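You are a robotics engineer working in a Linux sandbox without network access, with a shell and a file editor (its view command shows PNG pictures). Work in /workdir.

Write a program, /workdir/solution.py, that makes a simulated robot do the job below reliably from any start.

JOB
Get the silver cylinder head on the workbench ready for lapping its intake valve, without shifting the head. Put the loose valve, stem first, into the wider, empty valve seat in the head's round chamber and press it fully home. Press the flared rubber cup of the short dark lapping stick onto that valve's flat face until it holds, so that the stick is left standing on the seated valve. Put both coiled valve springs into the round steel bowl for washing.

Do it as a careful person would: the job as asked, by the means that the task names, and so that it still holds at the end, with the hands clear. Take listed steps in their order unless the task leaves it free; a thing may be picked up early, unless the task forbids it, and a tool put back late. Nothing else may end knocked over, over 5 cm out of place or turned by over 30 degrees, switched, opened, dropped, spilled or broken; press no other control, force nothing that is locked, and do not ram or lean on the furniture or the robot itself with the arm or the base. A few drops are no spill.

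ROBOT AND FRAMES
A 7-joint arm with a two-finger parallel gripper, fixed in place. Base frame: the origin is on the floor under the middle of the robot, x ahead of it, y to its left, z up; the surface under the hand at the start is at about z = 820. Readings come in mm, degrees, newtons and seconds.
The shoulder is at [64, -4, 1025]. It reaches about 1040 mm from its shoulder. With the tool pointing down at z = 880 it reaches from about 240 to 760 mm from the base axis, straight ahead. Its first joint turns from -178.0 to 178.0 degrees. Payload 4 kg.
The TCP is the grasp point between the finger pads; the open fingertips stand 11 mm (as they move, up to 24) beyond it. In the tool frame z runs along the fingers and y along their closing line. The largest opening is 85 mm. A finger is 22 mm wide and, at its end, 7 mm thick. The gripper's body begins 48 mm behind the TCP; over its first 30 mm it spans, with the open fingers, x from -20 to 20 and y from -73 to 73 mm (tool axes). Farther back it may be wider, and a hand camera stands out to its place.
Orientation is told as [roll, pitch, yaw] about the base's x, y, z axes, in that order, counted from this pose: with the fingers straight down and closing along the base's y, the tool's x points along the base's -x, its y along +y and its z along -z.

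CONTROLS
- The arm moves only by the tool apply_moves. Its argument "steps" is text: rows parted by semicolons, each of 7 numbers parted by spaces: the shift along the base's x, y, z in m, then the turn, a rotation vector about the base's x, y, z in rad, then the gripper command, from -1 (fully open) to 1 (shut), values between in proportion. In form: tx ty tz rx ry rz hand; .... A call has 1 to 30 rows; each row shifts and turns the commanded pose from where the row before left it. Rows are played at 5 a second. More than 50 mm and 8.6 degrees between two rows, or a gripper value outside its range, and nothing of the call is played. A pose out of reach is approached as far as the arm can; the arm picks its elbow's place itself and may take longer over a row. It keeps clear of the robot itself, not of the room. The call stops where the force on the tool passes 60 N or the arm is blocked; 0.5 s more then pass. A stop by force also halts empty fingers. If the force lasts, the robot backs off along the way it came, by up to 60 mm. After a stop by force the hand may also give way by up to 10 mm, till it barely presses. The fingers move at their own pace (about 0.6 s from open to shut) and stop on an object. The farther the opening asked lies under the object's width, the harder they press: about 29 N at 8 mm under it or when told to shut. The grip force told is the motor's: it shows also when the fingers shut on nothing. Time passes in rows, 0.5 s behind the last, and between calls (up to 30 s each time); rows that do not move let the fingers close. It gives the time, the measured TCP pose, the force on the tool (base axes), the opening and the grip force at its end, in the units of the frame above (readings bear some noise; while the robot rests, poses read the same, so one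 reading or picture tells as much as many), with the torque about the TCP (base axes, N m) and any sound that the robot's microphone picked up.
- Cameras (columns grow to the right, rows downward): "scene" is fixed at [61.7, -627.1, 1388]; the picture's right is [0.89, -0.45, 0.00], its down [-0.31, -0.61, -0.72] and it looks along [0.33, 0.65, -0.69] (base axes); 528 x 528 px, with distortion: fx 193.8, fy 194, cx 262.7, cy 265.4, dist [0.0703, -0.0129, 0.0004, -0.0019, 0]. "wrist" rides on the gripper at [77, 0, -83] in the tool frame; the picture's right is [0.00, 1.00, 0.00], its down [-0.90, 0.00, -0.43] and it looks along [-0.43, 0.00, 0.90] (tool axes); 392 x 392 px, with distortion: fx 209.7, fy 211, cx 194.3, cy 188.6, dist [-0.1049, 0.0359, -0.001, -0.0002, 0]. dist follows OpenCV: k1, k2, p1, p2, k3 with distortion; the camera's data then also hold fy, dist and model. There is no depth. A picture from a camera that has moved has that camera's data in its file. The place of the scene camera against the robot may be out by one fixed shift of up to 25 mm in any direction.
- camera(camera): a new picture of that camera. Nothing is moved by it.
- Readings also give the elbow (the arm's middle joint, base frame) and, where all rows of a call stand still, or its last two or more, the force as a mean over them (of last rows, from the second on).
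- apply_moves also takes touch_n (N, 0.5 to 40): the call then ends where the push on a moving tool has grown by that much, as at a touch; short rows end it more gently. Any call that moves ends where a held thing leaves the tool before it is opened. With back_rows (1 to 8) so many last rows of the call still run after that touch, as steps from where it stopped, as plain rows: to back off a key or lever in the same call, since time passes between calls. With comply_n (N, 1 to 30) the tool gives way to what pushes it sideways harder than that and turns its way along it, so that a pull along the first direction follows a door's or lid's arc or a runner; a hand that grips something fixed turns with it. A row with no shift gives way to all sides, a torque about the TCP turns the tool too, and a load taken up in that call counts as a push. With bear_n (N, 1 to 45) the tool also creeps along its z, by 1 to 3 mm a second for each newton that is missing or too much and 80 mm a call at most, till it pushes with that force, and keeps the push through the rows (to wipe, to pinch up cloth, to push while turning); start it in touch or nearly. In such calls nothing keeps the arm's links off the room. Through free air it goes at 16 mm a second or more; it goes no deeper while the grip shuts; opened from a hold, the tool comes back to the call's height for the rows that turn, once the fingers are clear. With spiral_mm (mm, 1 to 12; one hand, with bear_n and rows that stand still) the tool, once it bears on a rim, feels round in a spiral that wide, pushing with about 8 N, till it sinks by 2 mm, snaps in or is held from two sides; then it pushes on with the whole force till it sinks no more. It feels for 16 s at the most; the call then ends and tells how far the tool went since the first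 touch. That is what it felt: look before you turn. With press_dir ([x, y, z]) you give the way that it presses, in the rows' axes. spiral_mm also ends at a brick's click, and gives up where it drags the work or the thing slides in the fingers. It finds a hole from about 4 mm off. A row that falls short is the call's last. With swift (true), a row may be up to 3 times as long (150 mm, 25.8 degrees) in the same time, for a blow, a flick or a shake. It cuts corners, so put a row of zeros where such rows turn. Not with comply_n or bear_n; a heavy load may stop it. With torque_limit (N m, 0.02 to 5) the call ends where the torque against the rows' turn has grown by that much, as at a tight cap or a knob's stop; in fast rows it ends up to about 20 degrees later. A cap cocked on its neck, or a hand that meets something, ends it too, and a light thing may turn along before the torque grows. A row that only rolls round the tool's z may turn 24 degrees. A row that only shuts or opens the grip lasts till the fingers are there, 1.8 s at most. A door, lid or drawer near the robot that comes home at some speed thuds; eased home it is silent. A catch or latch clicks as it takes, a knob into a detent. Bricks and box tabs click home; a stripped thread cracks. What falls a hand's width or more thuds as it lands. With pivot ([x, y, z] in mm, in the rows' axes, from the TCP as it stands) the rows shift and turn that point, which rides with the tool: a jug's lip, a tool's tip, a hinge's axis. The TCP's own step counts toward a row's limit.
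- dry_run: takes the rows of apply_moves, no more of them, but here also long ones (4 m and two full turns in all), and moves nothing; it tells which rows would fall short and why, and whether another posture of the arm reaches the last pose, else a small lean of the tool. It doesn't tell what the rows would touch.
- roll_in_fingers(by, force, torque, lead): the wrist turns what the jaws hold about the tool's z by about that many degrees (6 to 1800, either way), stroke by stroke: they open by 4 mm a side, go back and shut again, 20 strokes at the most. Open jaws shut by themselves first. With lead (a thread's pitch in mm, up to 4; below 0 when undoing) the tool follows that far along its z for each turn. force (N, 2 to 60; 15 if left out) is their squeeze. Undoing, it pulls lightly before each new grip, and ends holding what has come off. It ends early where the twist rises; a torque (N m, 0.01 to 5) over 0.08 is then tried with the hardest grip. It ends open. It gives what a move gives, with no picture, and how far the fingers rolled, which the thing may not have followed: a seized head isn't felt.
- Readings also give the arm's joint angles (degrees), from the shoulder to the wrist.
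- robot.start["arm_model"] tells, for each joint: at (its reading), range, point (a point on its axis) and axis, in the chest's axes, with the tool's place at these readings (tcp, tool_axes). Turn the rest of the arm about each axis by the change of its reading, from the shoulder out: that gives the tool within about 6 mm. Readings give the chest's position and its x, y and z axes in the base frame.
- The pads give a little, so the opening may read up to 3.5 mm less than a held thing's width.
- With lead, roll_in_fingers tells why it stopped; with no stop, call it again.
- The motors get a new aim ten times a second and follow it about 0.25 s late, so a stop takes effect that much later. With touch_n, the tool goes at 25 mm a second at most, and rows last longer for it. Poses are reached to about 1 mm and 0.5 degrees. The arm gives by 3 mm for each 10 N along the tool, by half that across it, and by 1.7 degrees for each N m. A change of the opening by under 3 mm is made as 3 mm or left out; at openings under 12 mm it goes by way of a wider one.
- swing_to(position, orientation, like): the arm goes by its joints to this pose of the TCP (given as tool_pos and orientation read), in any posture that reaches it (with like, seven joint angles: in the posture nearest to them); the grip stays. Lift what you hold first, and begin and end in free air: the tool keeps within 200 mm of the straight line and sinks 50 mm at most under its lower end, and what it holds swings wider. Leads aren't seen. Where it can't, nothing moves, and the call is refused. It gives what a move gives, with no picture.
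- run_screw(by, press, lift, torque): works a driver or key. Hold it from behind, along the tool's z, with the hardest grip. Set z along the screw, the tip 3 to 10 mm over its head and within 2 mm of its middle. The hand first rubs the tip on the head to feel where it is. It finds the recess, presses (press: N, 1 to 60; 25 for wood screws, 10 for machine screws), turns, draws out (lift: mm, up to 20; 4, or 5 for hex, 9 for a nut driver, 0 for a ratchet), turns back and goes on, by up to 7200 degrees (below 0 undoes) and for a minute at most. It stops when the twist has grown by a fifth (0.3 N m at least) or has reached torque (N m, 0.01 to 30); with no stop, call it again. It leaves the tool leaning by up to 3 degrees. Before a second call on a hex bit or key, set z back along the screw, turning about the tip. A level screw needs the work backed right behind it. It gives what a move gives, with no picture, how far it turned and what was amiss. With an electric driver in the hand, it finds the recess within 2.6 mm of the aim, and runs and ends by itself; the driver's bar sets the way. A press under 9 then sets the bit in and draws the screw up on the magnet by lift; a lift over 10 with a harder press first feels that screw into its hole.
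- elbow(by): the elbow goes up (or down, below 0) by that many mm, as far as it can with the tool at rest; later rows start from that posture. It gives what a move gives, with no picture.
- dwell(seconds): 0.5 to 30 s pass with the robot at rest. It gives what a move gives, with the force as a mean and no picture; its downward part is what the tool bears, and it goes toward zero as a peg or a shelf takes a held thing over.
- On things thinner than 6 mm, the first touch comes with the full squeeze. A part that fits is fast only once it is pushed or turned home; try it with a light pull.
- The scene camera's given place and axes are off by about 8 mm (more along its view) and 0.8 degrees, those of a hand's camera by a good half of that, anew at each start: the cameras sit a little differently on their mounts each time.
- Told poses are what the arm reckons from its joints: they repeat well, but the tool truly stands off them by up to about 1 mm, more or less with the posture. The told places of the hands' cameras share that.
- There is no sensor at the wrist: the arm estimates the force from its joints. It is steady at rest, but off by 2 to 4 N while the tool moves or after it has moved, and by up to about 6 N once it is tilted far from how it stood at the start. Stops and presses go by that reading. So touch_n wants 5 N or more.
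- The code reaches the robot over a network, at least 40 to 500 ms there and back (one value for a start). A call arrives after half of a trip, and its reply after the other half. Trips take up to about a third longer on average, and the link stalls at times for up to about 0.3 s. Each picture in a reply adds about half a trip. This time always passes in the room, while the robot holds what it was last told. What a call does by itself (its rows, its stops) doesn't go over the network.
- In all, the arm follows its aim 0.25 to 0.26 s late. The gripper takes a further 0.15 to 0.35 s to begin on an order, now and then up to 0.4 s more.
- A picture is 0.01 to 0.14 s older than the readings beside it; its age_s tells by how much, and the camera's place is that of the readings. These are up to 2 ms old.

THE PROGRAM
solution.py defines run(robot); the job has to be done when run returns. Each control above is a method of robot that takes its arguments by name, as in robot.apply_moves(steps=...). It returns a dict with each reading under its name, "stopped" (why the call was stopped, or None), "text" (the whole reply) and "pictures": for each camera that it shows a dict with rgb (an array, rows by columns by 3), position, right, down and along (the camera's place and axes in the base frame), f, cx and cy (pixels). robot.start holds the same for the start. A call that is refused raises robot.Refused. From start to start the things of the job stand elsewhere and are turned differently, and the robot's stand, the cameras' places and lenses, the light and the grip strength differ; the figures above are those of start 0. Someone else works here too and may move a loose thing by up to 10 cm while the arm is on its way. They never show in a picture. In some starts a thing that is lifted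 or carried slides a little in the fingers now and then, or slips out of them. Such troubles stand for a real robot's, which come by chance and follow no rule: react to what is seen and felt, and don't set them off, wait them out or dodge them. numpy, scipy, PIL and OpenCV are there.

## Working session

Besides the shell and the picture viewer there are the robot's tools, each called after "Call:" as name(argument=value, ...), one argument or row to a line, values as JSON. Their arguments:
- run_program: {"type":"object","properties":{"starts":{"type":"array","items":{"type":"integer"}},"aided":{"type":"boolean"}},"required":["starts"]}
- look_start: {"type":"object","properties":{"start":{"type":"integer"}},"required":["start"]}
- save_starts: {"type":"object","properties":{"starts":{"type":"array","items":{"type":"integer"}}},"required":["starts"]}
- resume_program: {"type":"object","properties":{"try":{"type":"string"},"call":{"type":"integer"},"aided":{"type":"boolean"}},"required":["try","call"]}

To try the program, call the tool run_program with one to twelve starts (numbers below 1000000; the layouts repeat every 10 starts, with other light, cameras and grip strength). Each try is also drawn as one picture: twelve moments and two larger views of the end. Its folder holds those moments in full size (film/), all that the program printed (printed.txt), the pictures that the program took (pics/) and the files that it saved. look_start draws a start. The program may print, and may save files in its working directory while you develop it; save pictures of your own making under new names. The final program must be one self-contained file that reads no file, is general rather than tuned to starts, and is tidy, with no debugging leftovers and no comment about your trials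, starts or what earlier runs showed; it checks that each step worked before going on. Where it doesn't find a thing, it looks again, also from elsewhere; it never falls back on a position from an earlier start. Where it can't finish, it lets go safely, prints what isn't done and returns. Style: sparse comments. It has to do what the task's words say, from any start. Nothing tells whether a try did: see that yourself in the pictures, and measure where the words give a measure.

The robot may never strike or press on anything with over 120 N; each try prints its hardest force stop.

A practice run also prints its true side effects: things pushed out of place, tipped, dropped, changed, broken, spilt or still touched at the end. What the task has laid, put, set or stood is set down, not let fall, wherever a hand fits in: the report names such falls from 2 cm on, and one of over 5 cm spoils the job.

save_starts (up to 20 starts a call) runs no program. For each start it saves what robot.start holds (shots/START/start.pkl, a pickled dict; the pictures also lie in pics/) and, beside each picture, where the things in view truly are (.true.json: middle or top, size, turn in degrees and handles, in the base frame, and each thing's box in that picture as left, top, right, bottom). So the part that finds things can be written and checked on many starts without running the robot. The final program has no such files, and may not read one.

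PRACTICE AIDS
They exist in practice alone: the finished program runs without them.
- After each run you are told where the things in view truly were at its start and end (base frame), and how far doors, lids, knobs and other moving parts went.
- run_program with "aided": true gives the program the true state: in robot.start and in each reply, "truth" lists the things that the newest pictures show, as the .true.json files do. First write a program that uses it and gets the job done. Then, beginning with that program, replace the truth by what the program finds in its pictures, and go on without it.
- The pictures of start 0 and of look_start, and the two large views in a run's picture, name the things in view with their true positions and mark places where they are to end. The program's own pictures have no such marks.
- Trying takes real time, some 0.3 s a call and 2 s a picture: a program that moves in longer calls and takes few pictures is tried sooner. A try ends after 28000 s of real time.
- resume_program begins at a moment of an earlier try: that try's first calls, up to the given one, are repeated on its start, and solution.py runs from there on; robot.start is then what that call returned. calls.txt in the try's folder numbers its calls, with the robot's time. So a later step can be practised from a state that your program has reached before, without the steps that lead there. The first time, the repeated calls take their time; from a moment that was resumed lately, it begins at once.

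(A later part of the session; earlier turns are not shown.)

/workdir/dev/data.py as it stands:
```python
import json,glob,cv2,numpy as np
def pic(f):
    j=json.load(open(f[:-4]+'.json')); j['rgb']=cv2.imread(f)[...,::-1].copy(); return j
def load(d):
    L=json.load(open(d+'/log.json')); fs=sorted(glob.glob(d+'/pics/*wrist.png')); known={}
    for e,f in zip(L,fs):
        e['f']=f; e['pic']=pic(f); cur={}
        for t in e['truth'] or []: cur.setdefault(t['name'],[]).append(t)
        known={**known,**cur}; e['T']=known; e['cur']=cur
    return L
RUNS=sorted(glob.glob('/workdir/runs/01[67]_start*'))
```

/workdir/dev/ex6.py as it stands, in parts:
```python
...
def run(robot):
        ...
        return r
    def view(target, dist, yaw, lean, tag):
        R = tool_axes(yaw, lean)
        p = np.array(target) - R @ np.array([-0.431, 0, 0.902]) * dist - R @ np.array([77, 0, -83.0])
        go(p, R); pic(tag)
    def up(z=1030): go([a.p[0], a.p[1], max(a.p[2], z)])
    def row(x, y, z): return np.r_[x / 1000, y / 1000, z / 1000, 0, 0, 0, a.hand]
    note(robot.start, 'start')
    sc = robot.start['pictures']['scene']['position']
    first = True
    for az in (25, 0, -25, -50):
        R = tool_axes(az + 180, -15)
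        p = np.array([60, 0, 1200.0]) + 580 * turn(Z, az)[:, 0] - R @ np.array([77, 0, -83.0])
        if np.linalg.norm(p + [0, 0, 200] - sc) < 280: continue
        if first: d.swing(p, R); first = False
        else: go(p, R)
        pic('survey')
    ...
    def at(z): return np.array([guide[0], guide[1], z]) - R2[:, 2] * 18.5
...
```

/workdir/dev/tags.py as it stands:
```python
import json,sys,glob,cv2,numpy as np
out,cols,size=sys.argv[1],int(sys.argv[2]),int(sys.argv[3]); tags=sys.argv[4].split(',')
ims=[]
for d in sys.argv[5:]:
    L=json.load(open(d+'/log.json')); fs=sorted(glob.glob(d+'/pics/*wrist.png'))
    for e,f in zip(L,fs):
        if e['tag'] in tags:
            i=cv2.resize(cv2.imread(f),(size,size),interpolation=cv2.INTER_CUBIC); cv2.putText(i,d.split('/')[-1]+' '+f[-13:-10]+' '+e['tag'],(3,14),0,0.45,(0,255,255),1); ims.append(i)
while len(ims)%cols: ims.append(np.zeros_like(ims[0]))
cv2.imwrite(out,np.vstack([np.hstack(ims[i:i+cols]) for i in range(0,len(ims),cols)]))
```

View /workdir/tmp/a.png

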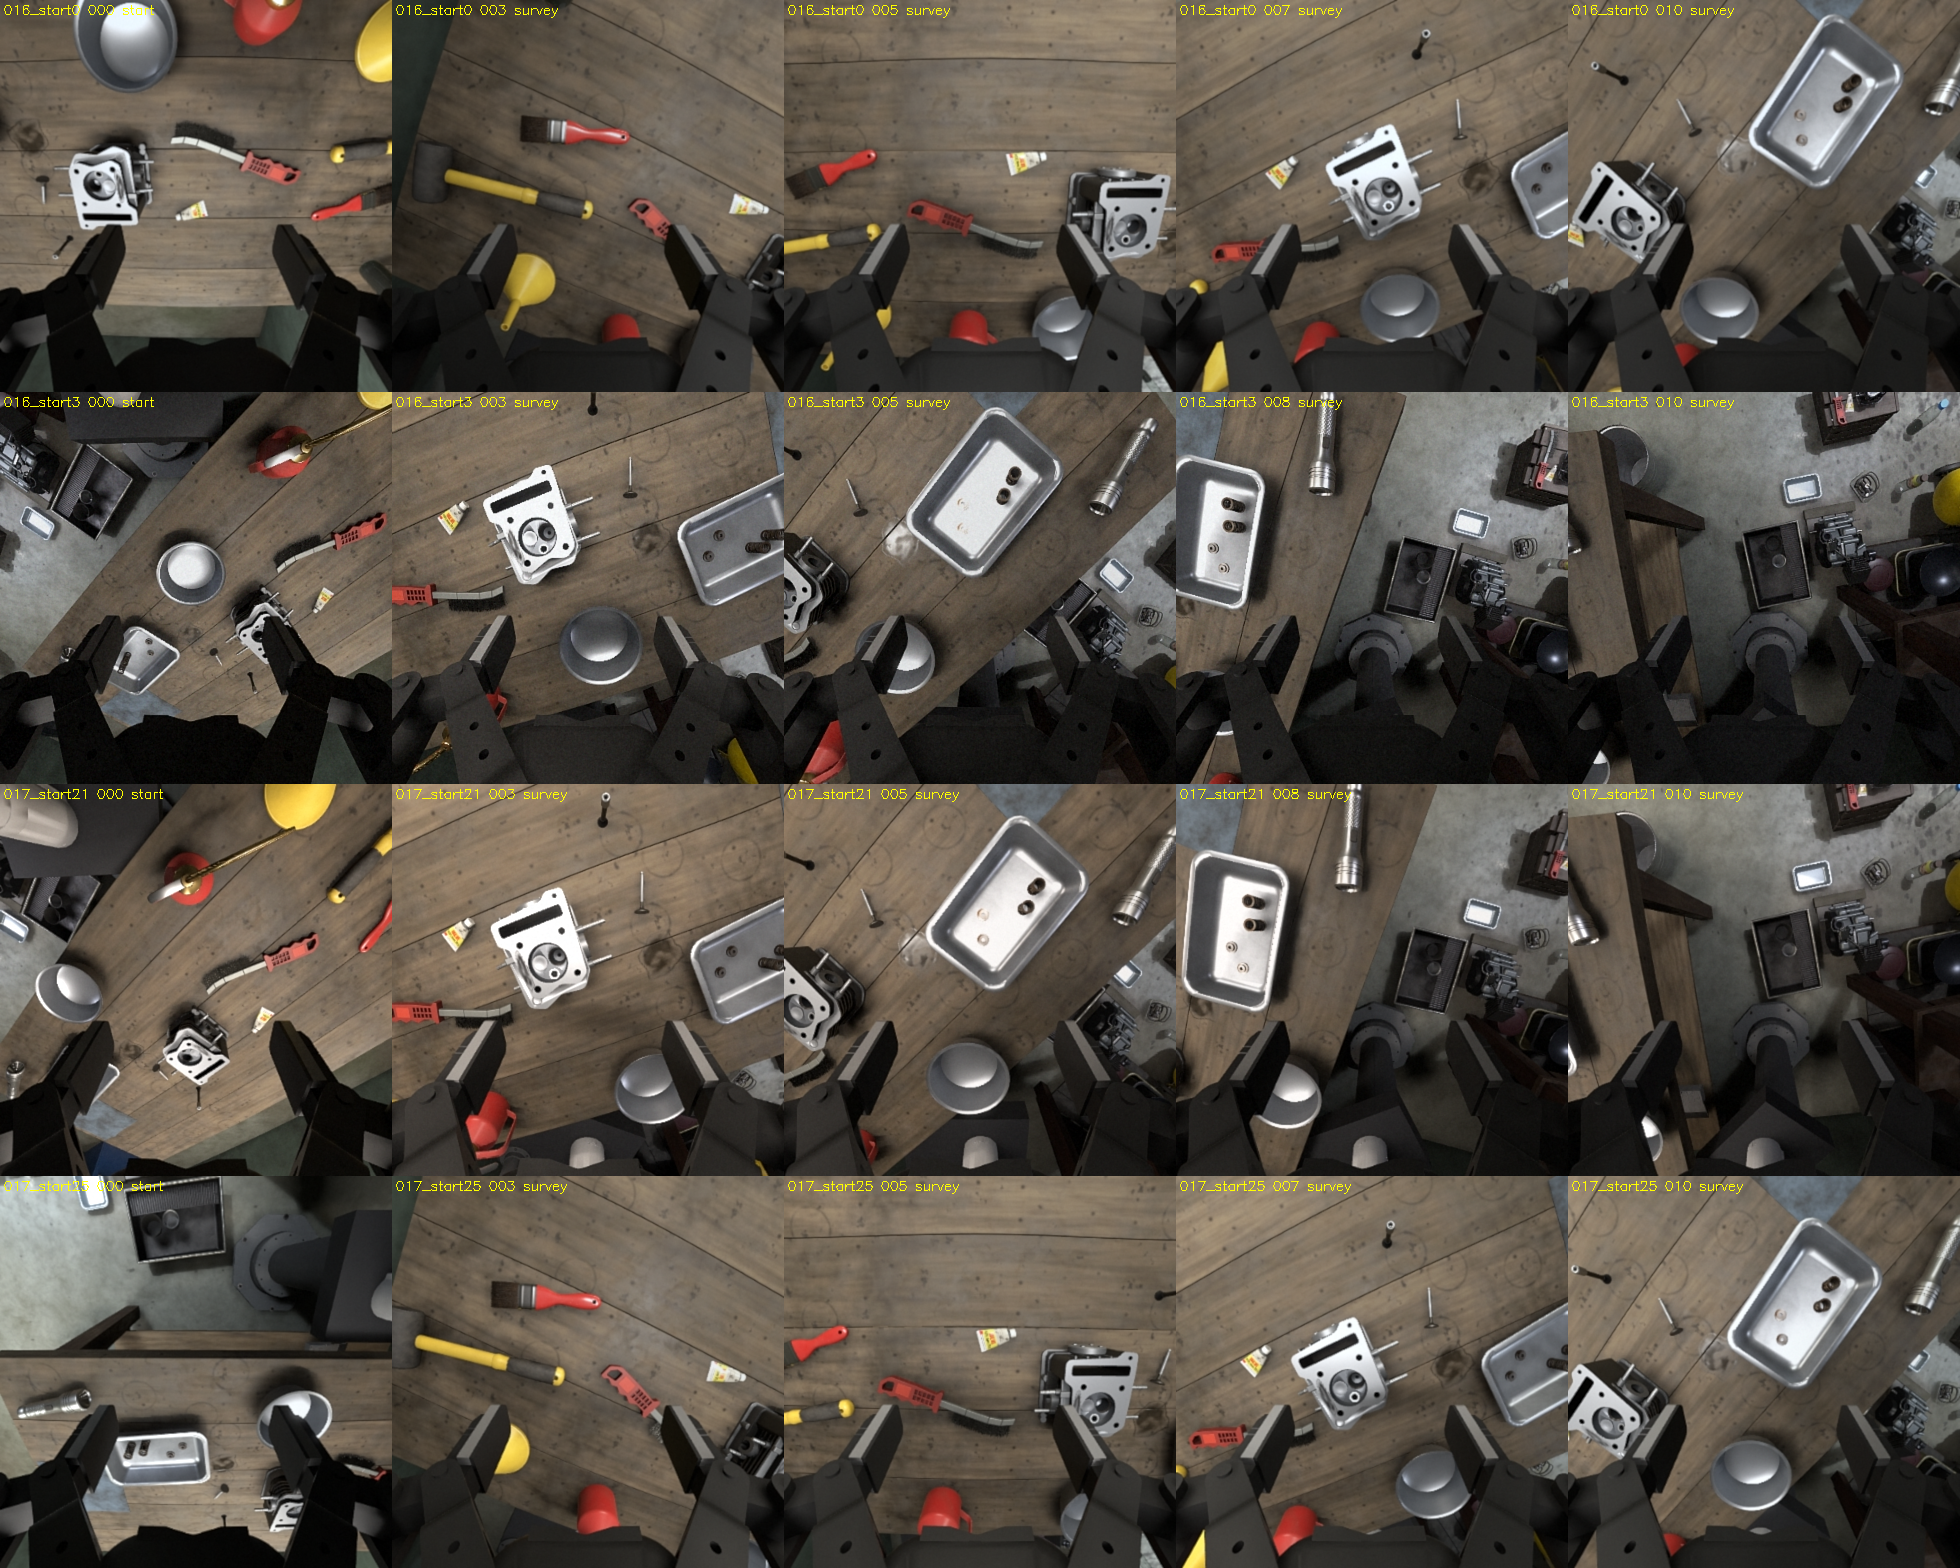

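View /workdir/tmp/b.png

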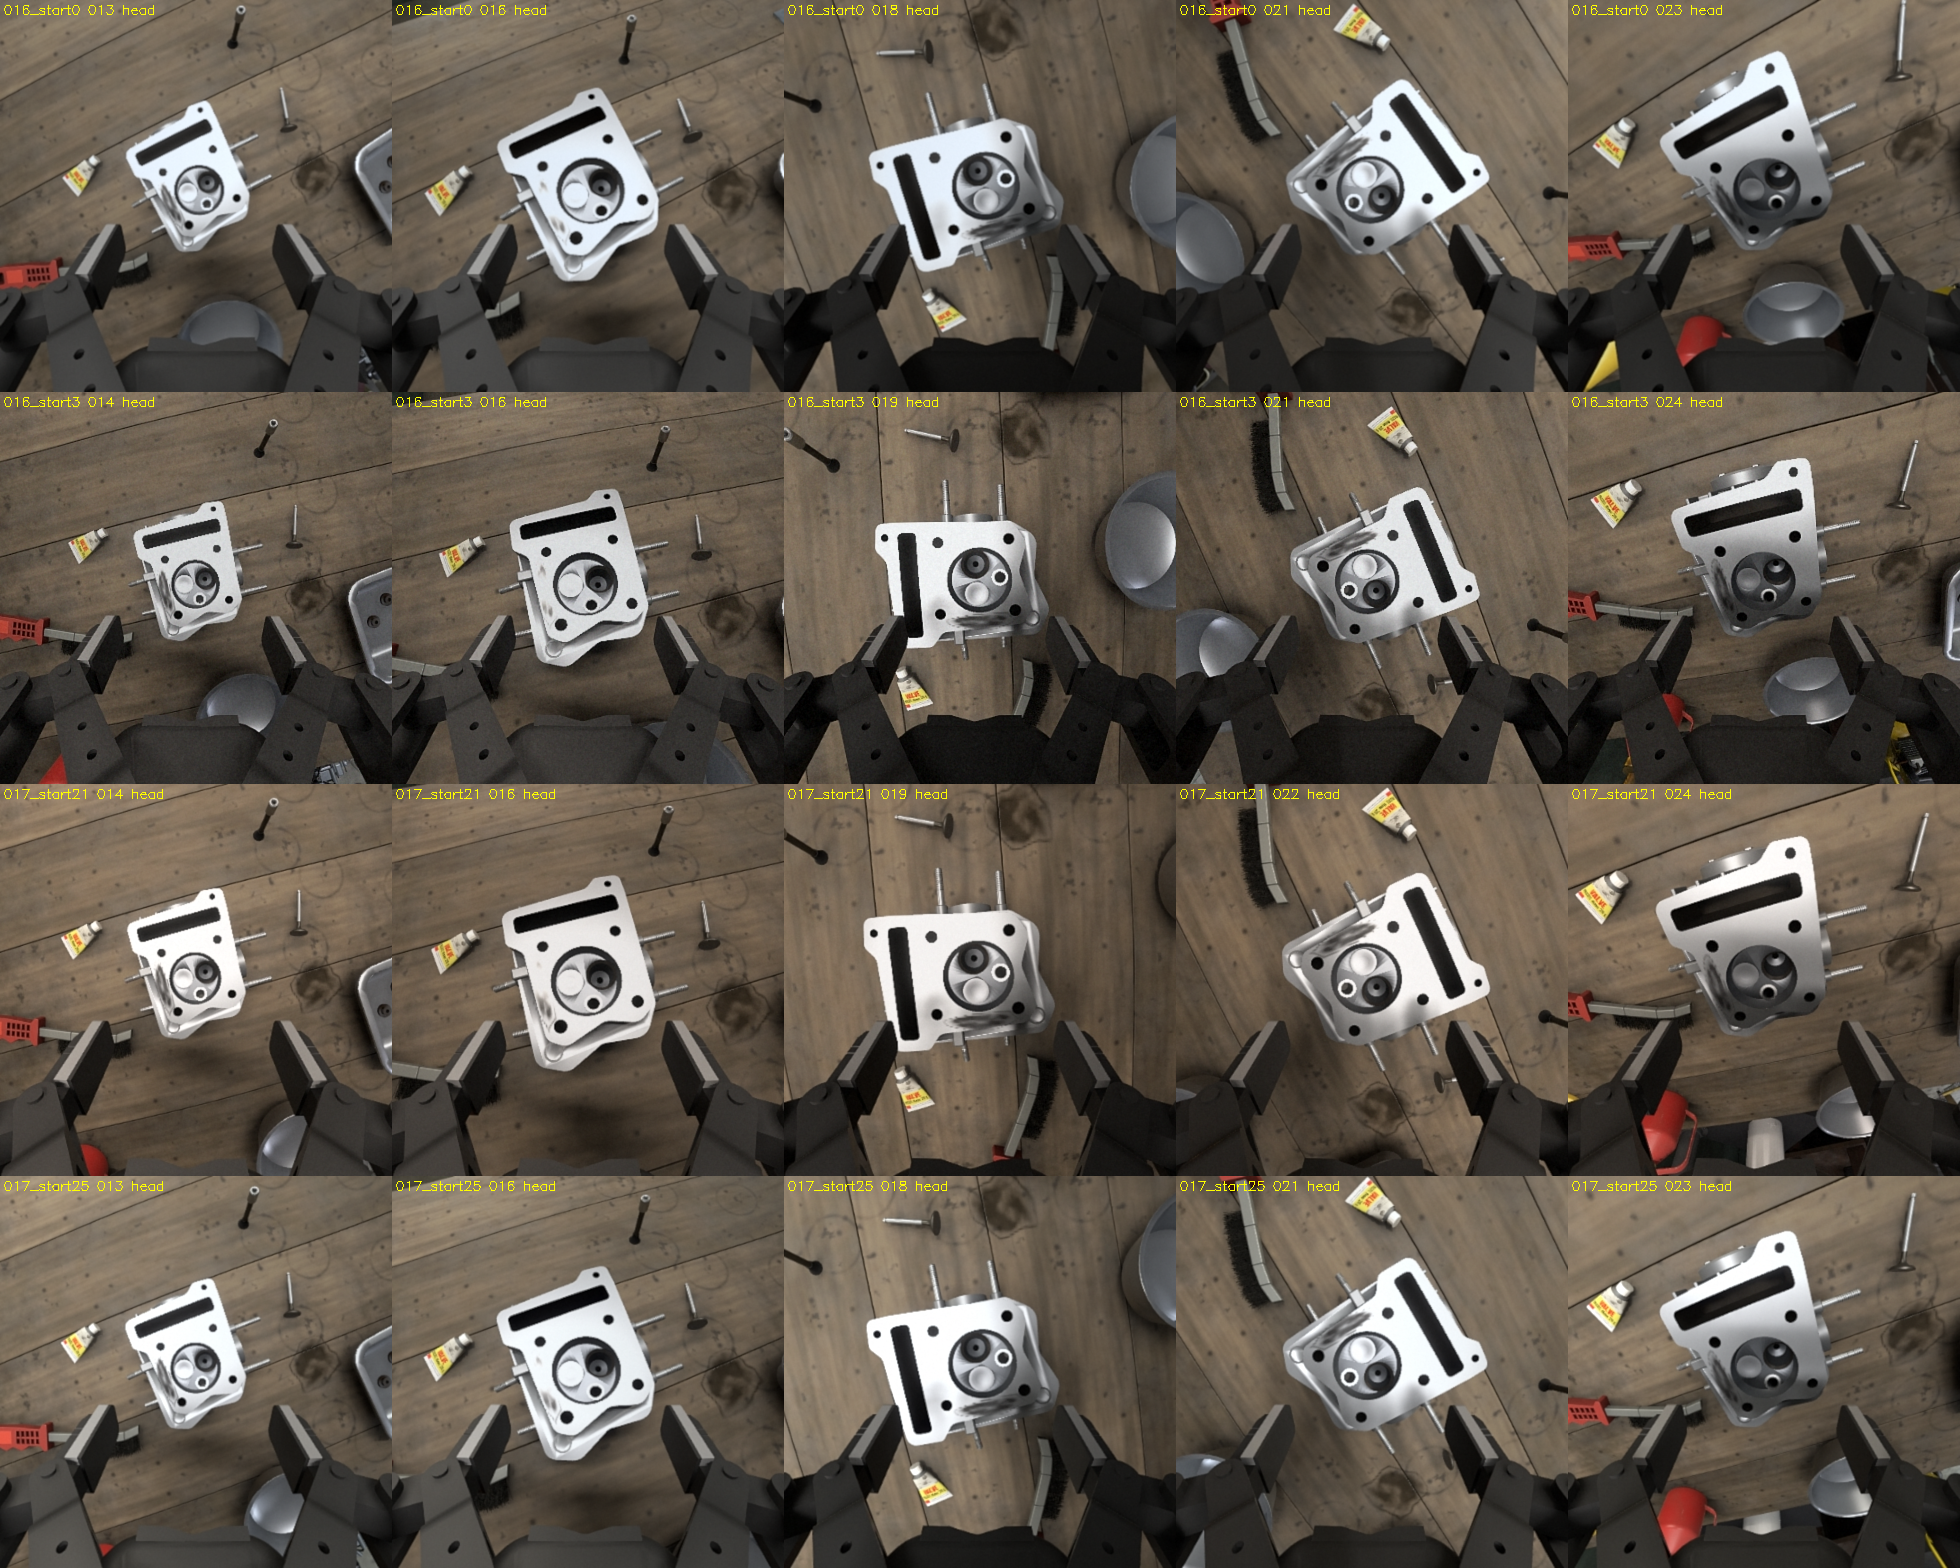

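```bash
cd /workdir && python dev/tags.py tmp/a.png 5 392 'valve far,valve near,valve pre,valve at,valve lifted,valve high,valve swung,valve over,valve in port,valve floor' runs/016_start3 runs/017_start24 && python dev/tags.py tmp/b.png 5 392 'stick far,stick near,stick pre,stick at,stick lifted,stick high,stick over,stick low,stick on,stick left' runs/016_start3 runs/017_start24
```

```text
(no output)
```

View /workdir/tmp/a.png

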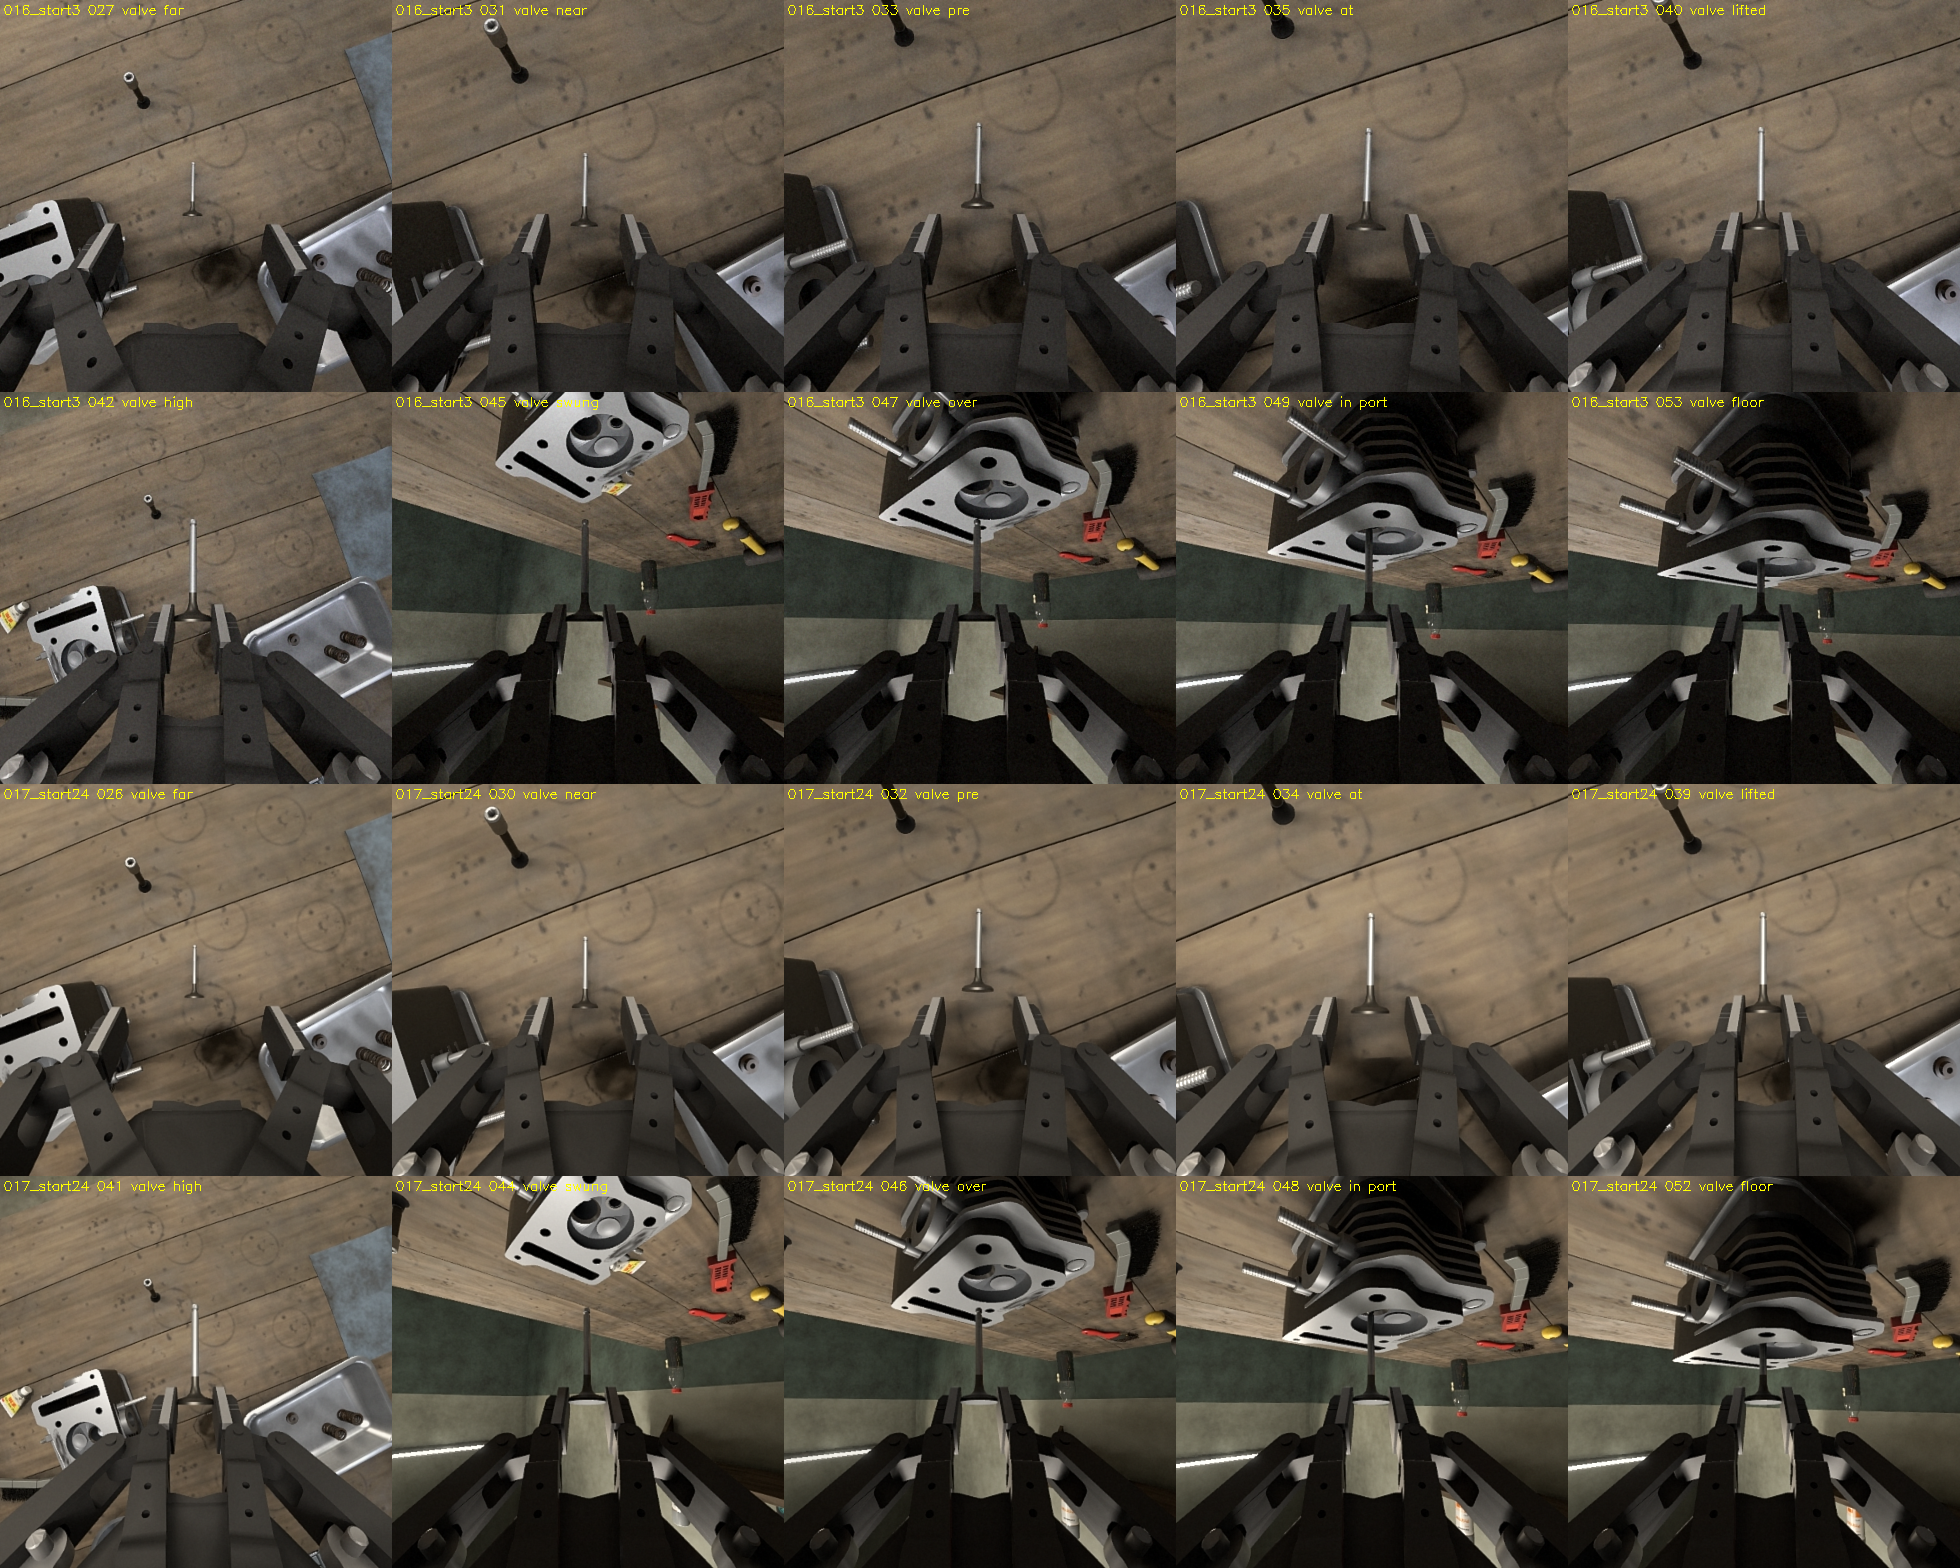

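View /workdir/tmp/b.png

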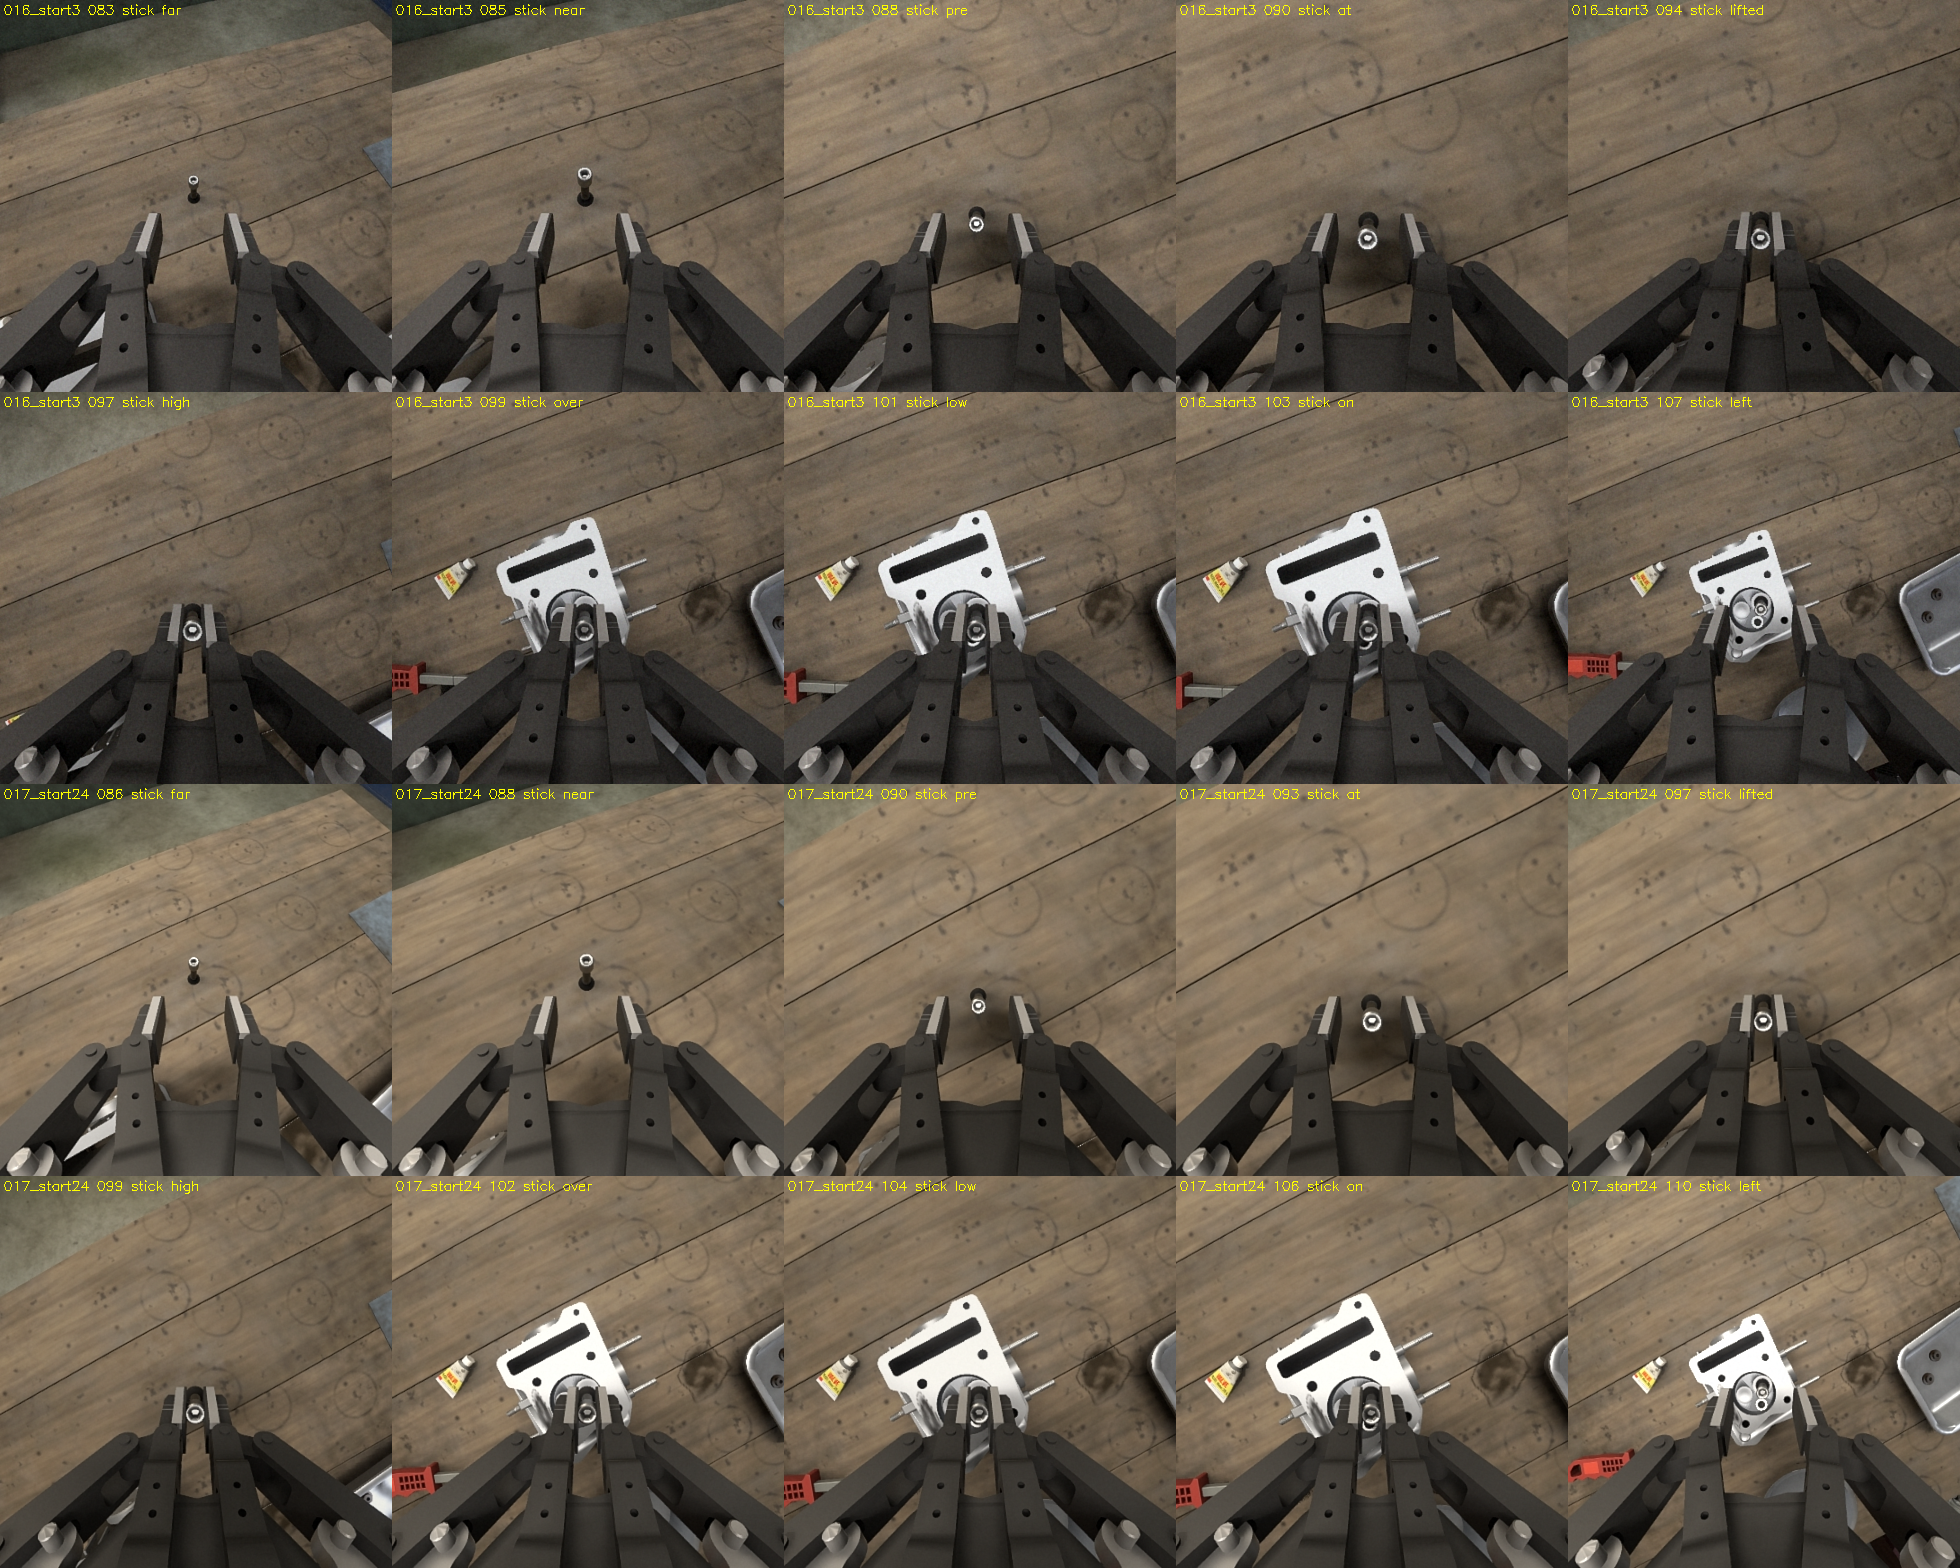

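```bash
cd /workdir && cat > dev/v0.py <<'EOF'
import cv2
import numpy as np
from scipy import fft, ndimage
from scipy.spatial.transform import Rotation as Rot

Z = np.array([0.0, 0.0, 1.0])
DOWN = np.diag([-1.0, 1.0, -1.0])


def unit(v):
    v = np.asarray(v, float)
    return v / np.maximum(np.linalg.norm(v, axis=-1, keepdims=True), 1e-9)


def turn(axis, deg):
    return Rot.from_rotvec(unit(axis) * np.radians(deg)).as_matrix()


def heading(yaw, pitch=0.0):
    a, b = np.broadcast_arrays(np.radians(yaw), np.radians(pitch))
    return np.stack([np.cos(a) * np.cos(b), np.sin(a) * np.cos(b), np.sin(b)], -1)


def bearing(v):
    return float(np.degrees(np.arctan2(v[1], v[0])))


def wrap(deg):
    return (deg + 180) % 360 - 180


def fingertip(gap):
    return float(np.interp(gap, [0, 25, 45, 65, 85], [23.8, 23.6, 21.7, 17.8, 11.3]))


def corners(x, y, z):
    return np.array([(a, b, c) for a in x for b in y for c in z], float)


def finger_parts(gap):
    """Convex parts of the two fingers in the tool frame."""
    g, t = gap / 2, fingertip(gap)
    base = corners((-15, 15), (g, g + 25), (t - 57, t - 37))
    parts = [np.r_[corners((-11, 11), (g, g + 8), (t,)), corners((-11, 11), (g, g + 13), (t - 38,))], base,
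             np.r_[base, corners((-19, 19), (8, 60 + gap / 6.5), (-95, -65))]]
    return parts + [p * [1, -1, 1] for p in parts]


class View:
    """A picture of the hand camera; fix is the shared correction of the camera's mount."""

    def __init__(self, pic, p, R, gap, fix):
        self.p, self.R, self.fix = p, R, fix
        self.rgb = cv2.GaussianBlur(np.asarray(pic["rgb"], np.float32), (0, 0), 0.6)
        self.gray = self.rgb.mean(2)
        self.tone = np.log(self.gray + 10)
        self.f = np.array([pic["f"], pic.get("fy", pic["f"])])
        self.c = np.array([pic["cx"], pic["cy"]])
        self.dist = np.array(pic.get("dist", np.zeros(5)), float)
        self.told = (np.array(pic["position"], float),
                     Rot.from_matrix(np.array([pic["right"], pic["down"], pic["along"]], float).T).as_matrix())
        self.gap = gap
        self.mask_hand()

    def pose(self):
        o, A = self.told
        return o + A @ self.fix[:3], A @ cv2.Rodrigues(np.radians(self.fix[3:]))[0]

    def mask_hand(self):
        hidden = np.zeros(self.gray.shape, np.uint8)
        for part in finger_parts(self.gap) + [corners((-20, 20), (-38, 38), (-95, -48))]:
            uv = self.project(self.p + part @ self.R.T)
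            cv2.fillConvexPoly(hidden, cv2.convexHull(np.round(uv).astype(np.int32)), 1)
        self.open = 1.0 - cv2.dilate(hidden, np.ones((5, 5))).astype(np.float32)

    def project(self, P):
        o, A = self.pose()
        q = (np.asarray(P, float) - o) @ A
        n = q[..., :2] / np.maximum(q[..., 2:], 5.0)
        k1, k2, p1, p2, k3 = self.dist
        x, y = np.clip(n[..., 0], -1.3, 1.3), np.clip(n[..., 1], -1.3, 1.3)
        r = np.minimum(x * x + y * y, 2.2)
        skew = np.stack([2 * p1 * x * y + p2 * (r + 2 * x * x), p1 * (r + 2 * y * y) + 2 * p2 * x * y], -1)
        return (n * (1 + r * (k1 + r * (k2 + r * k3)))[..., None] + skew) * self.f + self.c

    def hit(self, uv, z):
        o, A = self.pose()
        n = (np.asarray(uv, float).reshape(-1, 1, 2) - self.c) / self.f
        n = cv2.undistortPoints(n, np.eye(3), self.dist)[:, 0]
        d = np.c_[n, np.ones(len(n))] @ A.T
        return o + d * ((z - o[2]) / np.minimum(d[:, 2], -0.02))[:, None]

    def read(self, image, uv, outside="nearest"):
        return ndimage.map_coordinates(image, [uv[..., 1], uv[..., 0]], order=1, mode=outside)

    def shows(self, uv):
        return self.read(self.open, uv, "constant") > 0.99

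    def edges(self, uv, normal, sign, reach):
        """Distance along each normal to the nearest clear edge, and a weight; sign > 0: brighter outside."""
        t = np.arange(-reach - 1, reach + 1.01, 0.5)
        line = uv[:, None] + t[:, None] * normal[:, None]
        g = self.read(self.gray, line)
        slope = g[:, 2:] - g[:, :-2]
        slope = np.where(sign[:, None] == 0, np.abs(slope), slope * sign[:, None])
        t = t[1:-1]
        i = 1 + np.argmax((slope * np.exp(-0.5 * (t / reach) ** 2))[:, 1:-1], 1)
        rows = np.arange(len(uv))
        for _ in range(2):
            i = np.clip(i + np.argmax([slope[rows, i + k] for k in (-1, 0, 1)], 0) - 1, 1, len(t) - 2)
        a, b, c = (slope[rows, i + k] for k in (-1, 0, 1))
        offset = t[i] + 0.25 * np.clip((a - c) / np.minimum(a - 2 * b + c, -1e-6), -2, 2)
        strength = np.maximum(b, 0) / (g[rows, i + 1] + 25)
        seen = self.shows(uv) & self.shows(uv + offset[:, None] * normal)
        return offset, np.clip(strength / 0.2 - 0.2, 0, 1) * (b >= np.maximum(a, c)), seen


def fit_edges(outline, x, sigma, views, reaches):
    """Adjusts x till outline(x, view) = (pixels, normals, signs) lies on the pictures' edges.

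    Returns x, the share of the visible outline that found its edge, and the covariance of x.
    """
    x = np.array(x, float)
    start, sigma = x.copy(), np.array(sigma, float)
    for reach in reaches:
        H, g = np.diag(sigma ** -2.0), (start - x) / sigma ** 2
        found = visible = 0.0
        for view in views:
            uv, normal, sign = outline(x, view)
            offset, w, seen = view.edges(uv, normal, sign, reach)
            if not seen.any():
                continue
            J = np.stack([((outline(x + d, view)[0] - uv) * normal).sum(1) for d in np.eye(len(x)) * 0.02], 1) / 0.02
            found += (seen * w * np.exp(-offset ** 2)).sum()
            visible += seen.sum()
            w = seen * w / (1 + (offset / (0.3 * reach)) ** 2) ** 2
            H += J.T @ (J * w[:, None])
            g += J.T @ (w * offset)
        x += np.linalg.solve(H, g)
    return x, found / max(visible, 12), np.linalg.inv(H)


def ring(x, y, r, sign, step=2.0):
    """Points (x, y, nx, ny, sign) on a circle."""
    n = heading(np.linspace(0, 360, max(12, int(2 * np.pi * r / step)), endpoint=False))[:, :2]
    return np.c_[(x, y) + r * n, n, np.full(len(n), sign)]


def side(a, b, sign, step=2.0):
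    """Points on a straight edge, its normal to the right of the way from a to b."""
    a, b = np.array(a, float), np.array(b, float)
    p = np.linspace(a, b, max(2, int(np.linalg.norm(b - a) / step)))
    d = unit(b - a)
    return np.c_[p, np.tile([d[1], -d[0], sign], (len(p), 1))]


def flat_outline(shape, pose, view):
    """Pixels, normals and signs of a level shape at pose = (x, y, z, yaw)."""
    A = turn(Z, pose[3])[:, :2]
    P = pose[:3] + shape[:, :2] @ A.T
    uv = view.project(P)
    along = unit(view.project(P + (shape[:, [3, 2]] * [-0.5, 0.5]) @ A.T) - uv)
    return uv, along[:, ::-1] * [-1, 1], shape[:, 4]


def find_flat(shape, z, view, yaws, cell=2.0):
    """The best pose of a level shape at height z in one view, with a score up to 1."""
    size = 448
    mid = view.hit(view.c - [0, 30], z)[0]
    steps = (np.arange(size) - size // 2) * cell
    grid = np.stack(np.broadcast_arrays(mid[0] + steps[None], mid[1] + steps[:, None], z), -1)
    uv = view.project(grid)
    tone = cv2.GaussianBlur(view.read(view.tone, uv), (0, 0), 0.9)
    gy, gx = np.gradient(tone)
    g = gx + 1j * gy
    g = g / (np.abs(g) + 0.04) * view.shows(uv)
    signed = bool(shape[:, 4].all())
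    spectrum = fft.fft2((g if signed else g * g / (np.abs(g) + 1e-6)).astype(np.complex64))
    best = (-1.0, None)
    for yaw in yaws:
        spin = np.exp(1j * np.radians(yaw))
        p = (shape[:, 0] + 1j * shape[:, 1]) * spin / cell
        n = (shape[:, 2] + 1j * shape[:, 3]) * spin
        kernel = np.zeros((size, size), np.complex64)
        np.add.at(kernel, (np.round(p.imag).astype(int), np.round(p.real).astype(int)), n * shape[:, 4] if signed else n * n)
        score = fft.ifft2(spectrum * np.conj(fft.fft2(kernel))).real / len(shape)
        i, j = np.unravel_index(np.argmax(score), score.shape)
        if score[i, j] > best[0]:
            best = (float(score[i, j]), np.r_[grid[i, j], yaw])
    return best
EOF
cat > tmp/t1.py <<'EOF'
import sys,json,time; sys.path.insert(0,'/workdir/dev')
from v0 import *
from data import *
cal=json.load(open('/workdir/tmp/cal0.json')); print(list(cal.items())[:3])
L=load(RUNS[0]); print(L[3]['pic'].keys()); print({k:v for k,v in L[3]['pic'].items() if k!='rgb'}); print(L[3]['T']['cylinder head']); print(L[3]['p'])
EOF
python tmp/t1.py
```

```text
[('/workdir/runs/016_start0', [-2.3069969472363656, 1.4431735929651668, 0.10303918121707624, -0.08426938863537668, -0.10408347716413394, -0.034788214244690724]), ('/workdir/runs/016_start3', [0.9846703459667367, 1.619902268938469, -3.430385709034581, 0.4860170213258048, 0.017162043875338286, -0.04294467509378269]), ('/workdir/runs/017_start21', [2.1932998482673147, -3.445019197186539, 5.415464215632859, -0.017418618324830694, -0.2071954167165834, 0.06919747108944041])]
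dict_keys(['position', 'right', 'down', 'along', 'f', 'cx', 'cy', 'fy', 'dist', 'model', 'age_s', 'rgb'])
{'position': [585.6, -244.1, 1198.9], 'right': [-0.4212, -0.9069, -0.0012], 'down': [-0.8924, 0.4143, 0.1788], 'along': [-0.1616, 0.0765, -0.9839], 'f': 209.7, 'cx': 194.3, 'cy': 188.6, 'fy': 211.0, 'dist': [-0.1049, 0.0359, -0.001, -0.0002, 0], 'model': 'radial', 'age_s': 0.028}
[{'name': 'cylinder head', 'centre': [534.0, -235.0, 865.0], 'size': [152.0, 175.0, 90.0], 'yaw': -180.0, 'tilt': 0, 'foot_top_z': [820.0, 910.0]}]
[537.8, -221.8, 1099.0]
```

```bash
cd /workdir && cat > tmp/t1.py <<'EOF'
import sys,json,time,pickle; sys.path.insert(0,'/workdir/dev')
from v0 import *
np.set_printoptions(precision=3,suppress=True,linewidth=200)
for s in range(20):
    r=pickle.load(open(f'/workdir/shots/{s}/start.pkl','rb')); w=r['pictures']['wrist']
    R=Rot.from_euler('xyz',r['orientation'],degrees=True).as_matrix()@DOWN
    print(s,(np.array(w['position'])-r['tool_pos'])@R, np.array(w['along'])@R, np.array(w['right'])@R, w['f'],w['cx'],w['cy'],w['dist'],w['rgb'].shape, np.array(r['tool_pos']))
print(r.keys()); print(r['text'])
EOF
python tmp/t1.py
```

```text
0 [ 76.5    -0.066 -82.7  ] [-0.431 -0.001  0.902] [-0.001  1.     0.   ] 209.7 194.3 188.6 [-0.105  0.036 -0.001 -0.     0.   ] (392, 392, 3) [ 454.6  -70.7 1131.4]
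1 [ 77.356  -0.1   -82.535] [-0.43  -0.     0.903] [-0.001  1.    -0.   ] 209.7 194.3 188.6 [-0.105  0.036 -0.001 -0.     0.   ] (392, 392, 3) [ 367.5   80.3 1191.4]
2 [ 78.    0.4 -82.4] [-0.431  0.     0.902] [ 0.  1. -0.] 209.7 194.3 188.6 [-0.105  0.036 -0.001 -0.     0.   ] (392, 392, 3) [ 435.4  149.  1119.6]
3 [ 77.5  -0.3 -82.2] [-0.429  0.001  0.903] [0.003 1.    0.   ] 209.7 194.3 188.6 [-0.105  0.036 -0.001 -0.     0.   ] (392, 392, 3) [ 342.7  155.3 1192.1]
4 [ 77.4    -0.035 -82.4  ] [-0.429 -0.     0.903] [0.    1.    0.001] 209.7 194.3 188.6 [-0.105  0.036 -0.001 -0.     0.   ] (392, 392, 3) [  58.8 -371.9 1183.4]
5 [ 77.213   0.365 -82.57 ] [-0.43   0.     0.903] [-0.  1. -0.] 209.7 194.3 188.6 [-0.105  0.036 -0.001 -0.     0.   ] (392, 392, 3) [ 238.  -291.7 1148.8]
6 [ 76.214   0.81  -82.365] [-0.43  -0.002  0.903] [-0.001  1.     0.002] 209.7 194.3 188.6 [-0.105  0.036 -0.001 -0.     0.   ] (392, 392, 3) [ 465.6  -30.6 1116.6]
7 [ 76.1     0.189 -82.3  ] [-0.43   0.     0.903] [-0.001  1.    -0.   ] 209.7 194.3 188.6 [-0.105  0.036 -0.001 -0.     0.   ] (392, 392, 3) [ 173.9 -334.3 1103.9]
8 [ 77.356   0.135 -82.635] [-0.429 -0.001  0.903] [0.    1.    0.001] 209.7 194.3 188.6 [-0.105  0.036 -0.001 -0.     0.   ] (392, 392, 3) [ 456.1  -57.9 1098.5]
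9 [ 77.   -0.6 -82.5] [-0.429 -0.002  0.903] [0.    1.    0.002] 209.7 194.3 188.6 [-0.105  0.036 -0.001 -0.     0.   ] (392, 392, 3) [ 372.9  -50.2 1144.4]
10 [ 76.9  -0.6 -82.4] [-0.429  0.001  0.903] [-0.     1.    -0.001] 209.7 194.3 188.6 [-0.105  0.036 -0.001 -0.     0.   ] (392, 392, 3) [ 336.7 -168.  1198.3]
11 [ 76.601   0.133 -82.5  ] [-0.431  0.001  0.902] [ 0.  1. -0.] 209.7 194.3 188.6 [-0.105  0.036 -0.001 -0.     0.   ] (392, 392, 3) [ 394.2  220.3 1105.8]
12 [ 77.3   0.5 -82.5] [-0.43  -0.     0.903] [-0.001  1.    -0.   ] 209.7 194.3 188.6 [-0.105  0.036 -0.001 -0.     0.   ] (392, 392, 3) [ 398.6  188.8 1112.4]
13 [ 77.4   0.2 -82.7] [-0.431 -0.001  0.903] [-0.001  1.     0.001] 209.7 194.3 188.6 [-0.105  0.036 -0.001 -0.     0.   ] (392, 392, 3) [ 427.1 -120.1 1134.1]
14 [ 77.8    -0.316 -82.5  ] [-0.431 -0.001  0.902] [0.001 1.    0.002] 209.7 194.3 188.6 [-0.105  0.036 -0.001 -0.     0.   ] (392, 392, 3) [  54.4 -371.8 1124.9]
15 [ 77.601  -0.265 -82.4  ] [-0.428  0.001  0.904] [ 0.001  1.    -0.001] 209.7 194.3 188.6 [-0.105  0.036 -0.001 -0.     0.   ] (392, 392, 3) [ 458.5 -144.9 1094.1]
16 [ 76.801  -0.666 -82.4  ] [-0.43  -0.001  0.903] [-0.002  1.    -0.   ] 209.7 194.3 188.6 [-0.105  0.036 -0.001 -0.     0.   ] (392, 392, 3) [ 390.5 -242.9 1124.6]
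17 [ 77.3   0.4 -82.4] [-0.43   0.     0.903] [0.001 1.    0.   ] 209.7 194.3 188.6 [-0.105  0.036 -0.001 -0.     0.   ] (392, 392, 3) [  63.5 -371.  1135. ]
18 [ 76.1  -0.2 -82.3] [-0.43  -0.001  0.903] [0.    1.    0.001] 209.7 194.3 188.6 [-0.105  0.036 -0.001 -0.     0.   ] (392, 392, 3) [ 359.7 -237.6 1196.4]
19 [ 77.   -0.4 -82.3] [-0.43   0.     0.903] [ 0.001  1.    -0.   ] 209.7 194.3 188.6 [-0.105  0.036 -0.001 -0.     0.   ] (392, 392, 3) [ 440.2 -132.8 1135.1]
dict_keys(['stopped', 'text', 't', 'tool_pos', 'orientation', 'ft_force', 'ft_torque', 'finger_gap', 'gripper_force', 'joint angles', 'elbow', 'chest position', 'chest axes', 'pictures', 'arm_model'])
t: 0.0
tool_pos: [440.2, -132.8, 1135.1]
orientation: [0.0, 0.0, 0.0]
ft_force: [0.0, 0.0, 0.0]
ft_torque: [0.0, 0.0, 0.0]
finger_gap: 85.3
gripper_force: 0.1
joint angles: [3.9, 12.6, 31.0, 77.2, -6.5, 91.9, -153.8]
elbow: [154.8, 0.0, 1435.0]
chest position: [-0.2, 0.1, 1025.0]
chest axes: [[1.0, 0.0, 0.0], [0.0, 1.0, 0.0], [0.0, 0.0, 1.0]]
```

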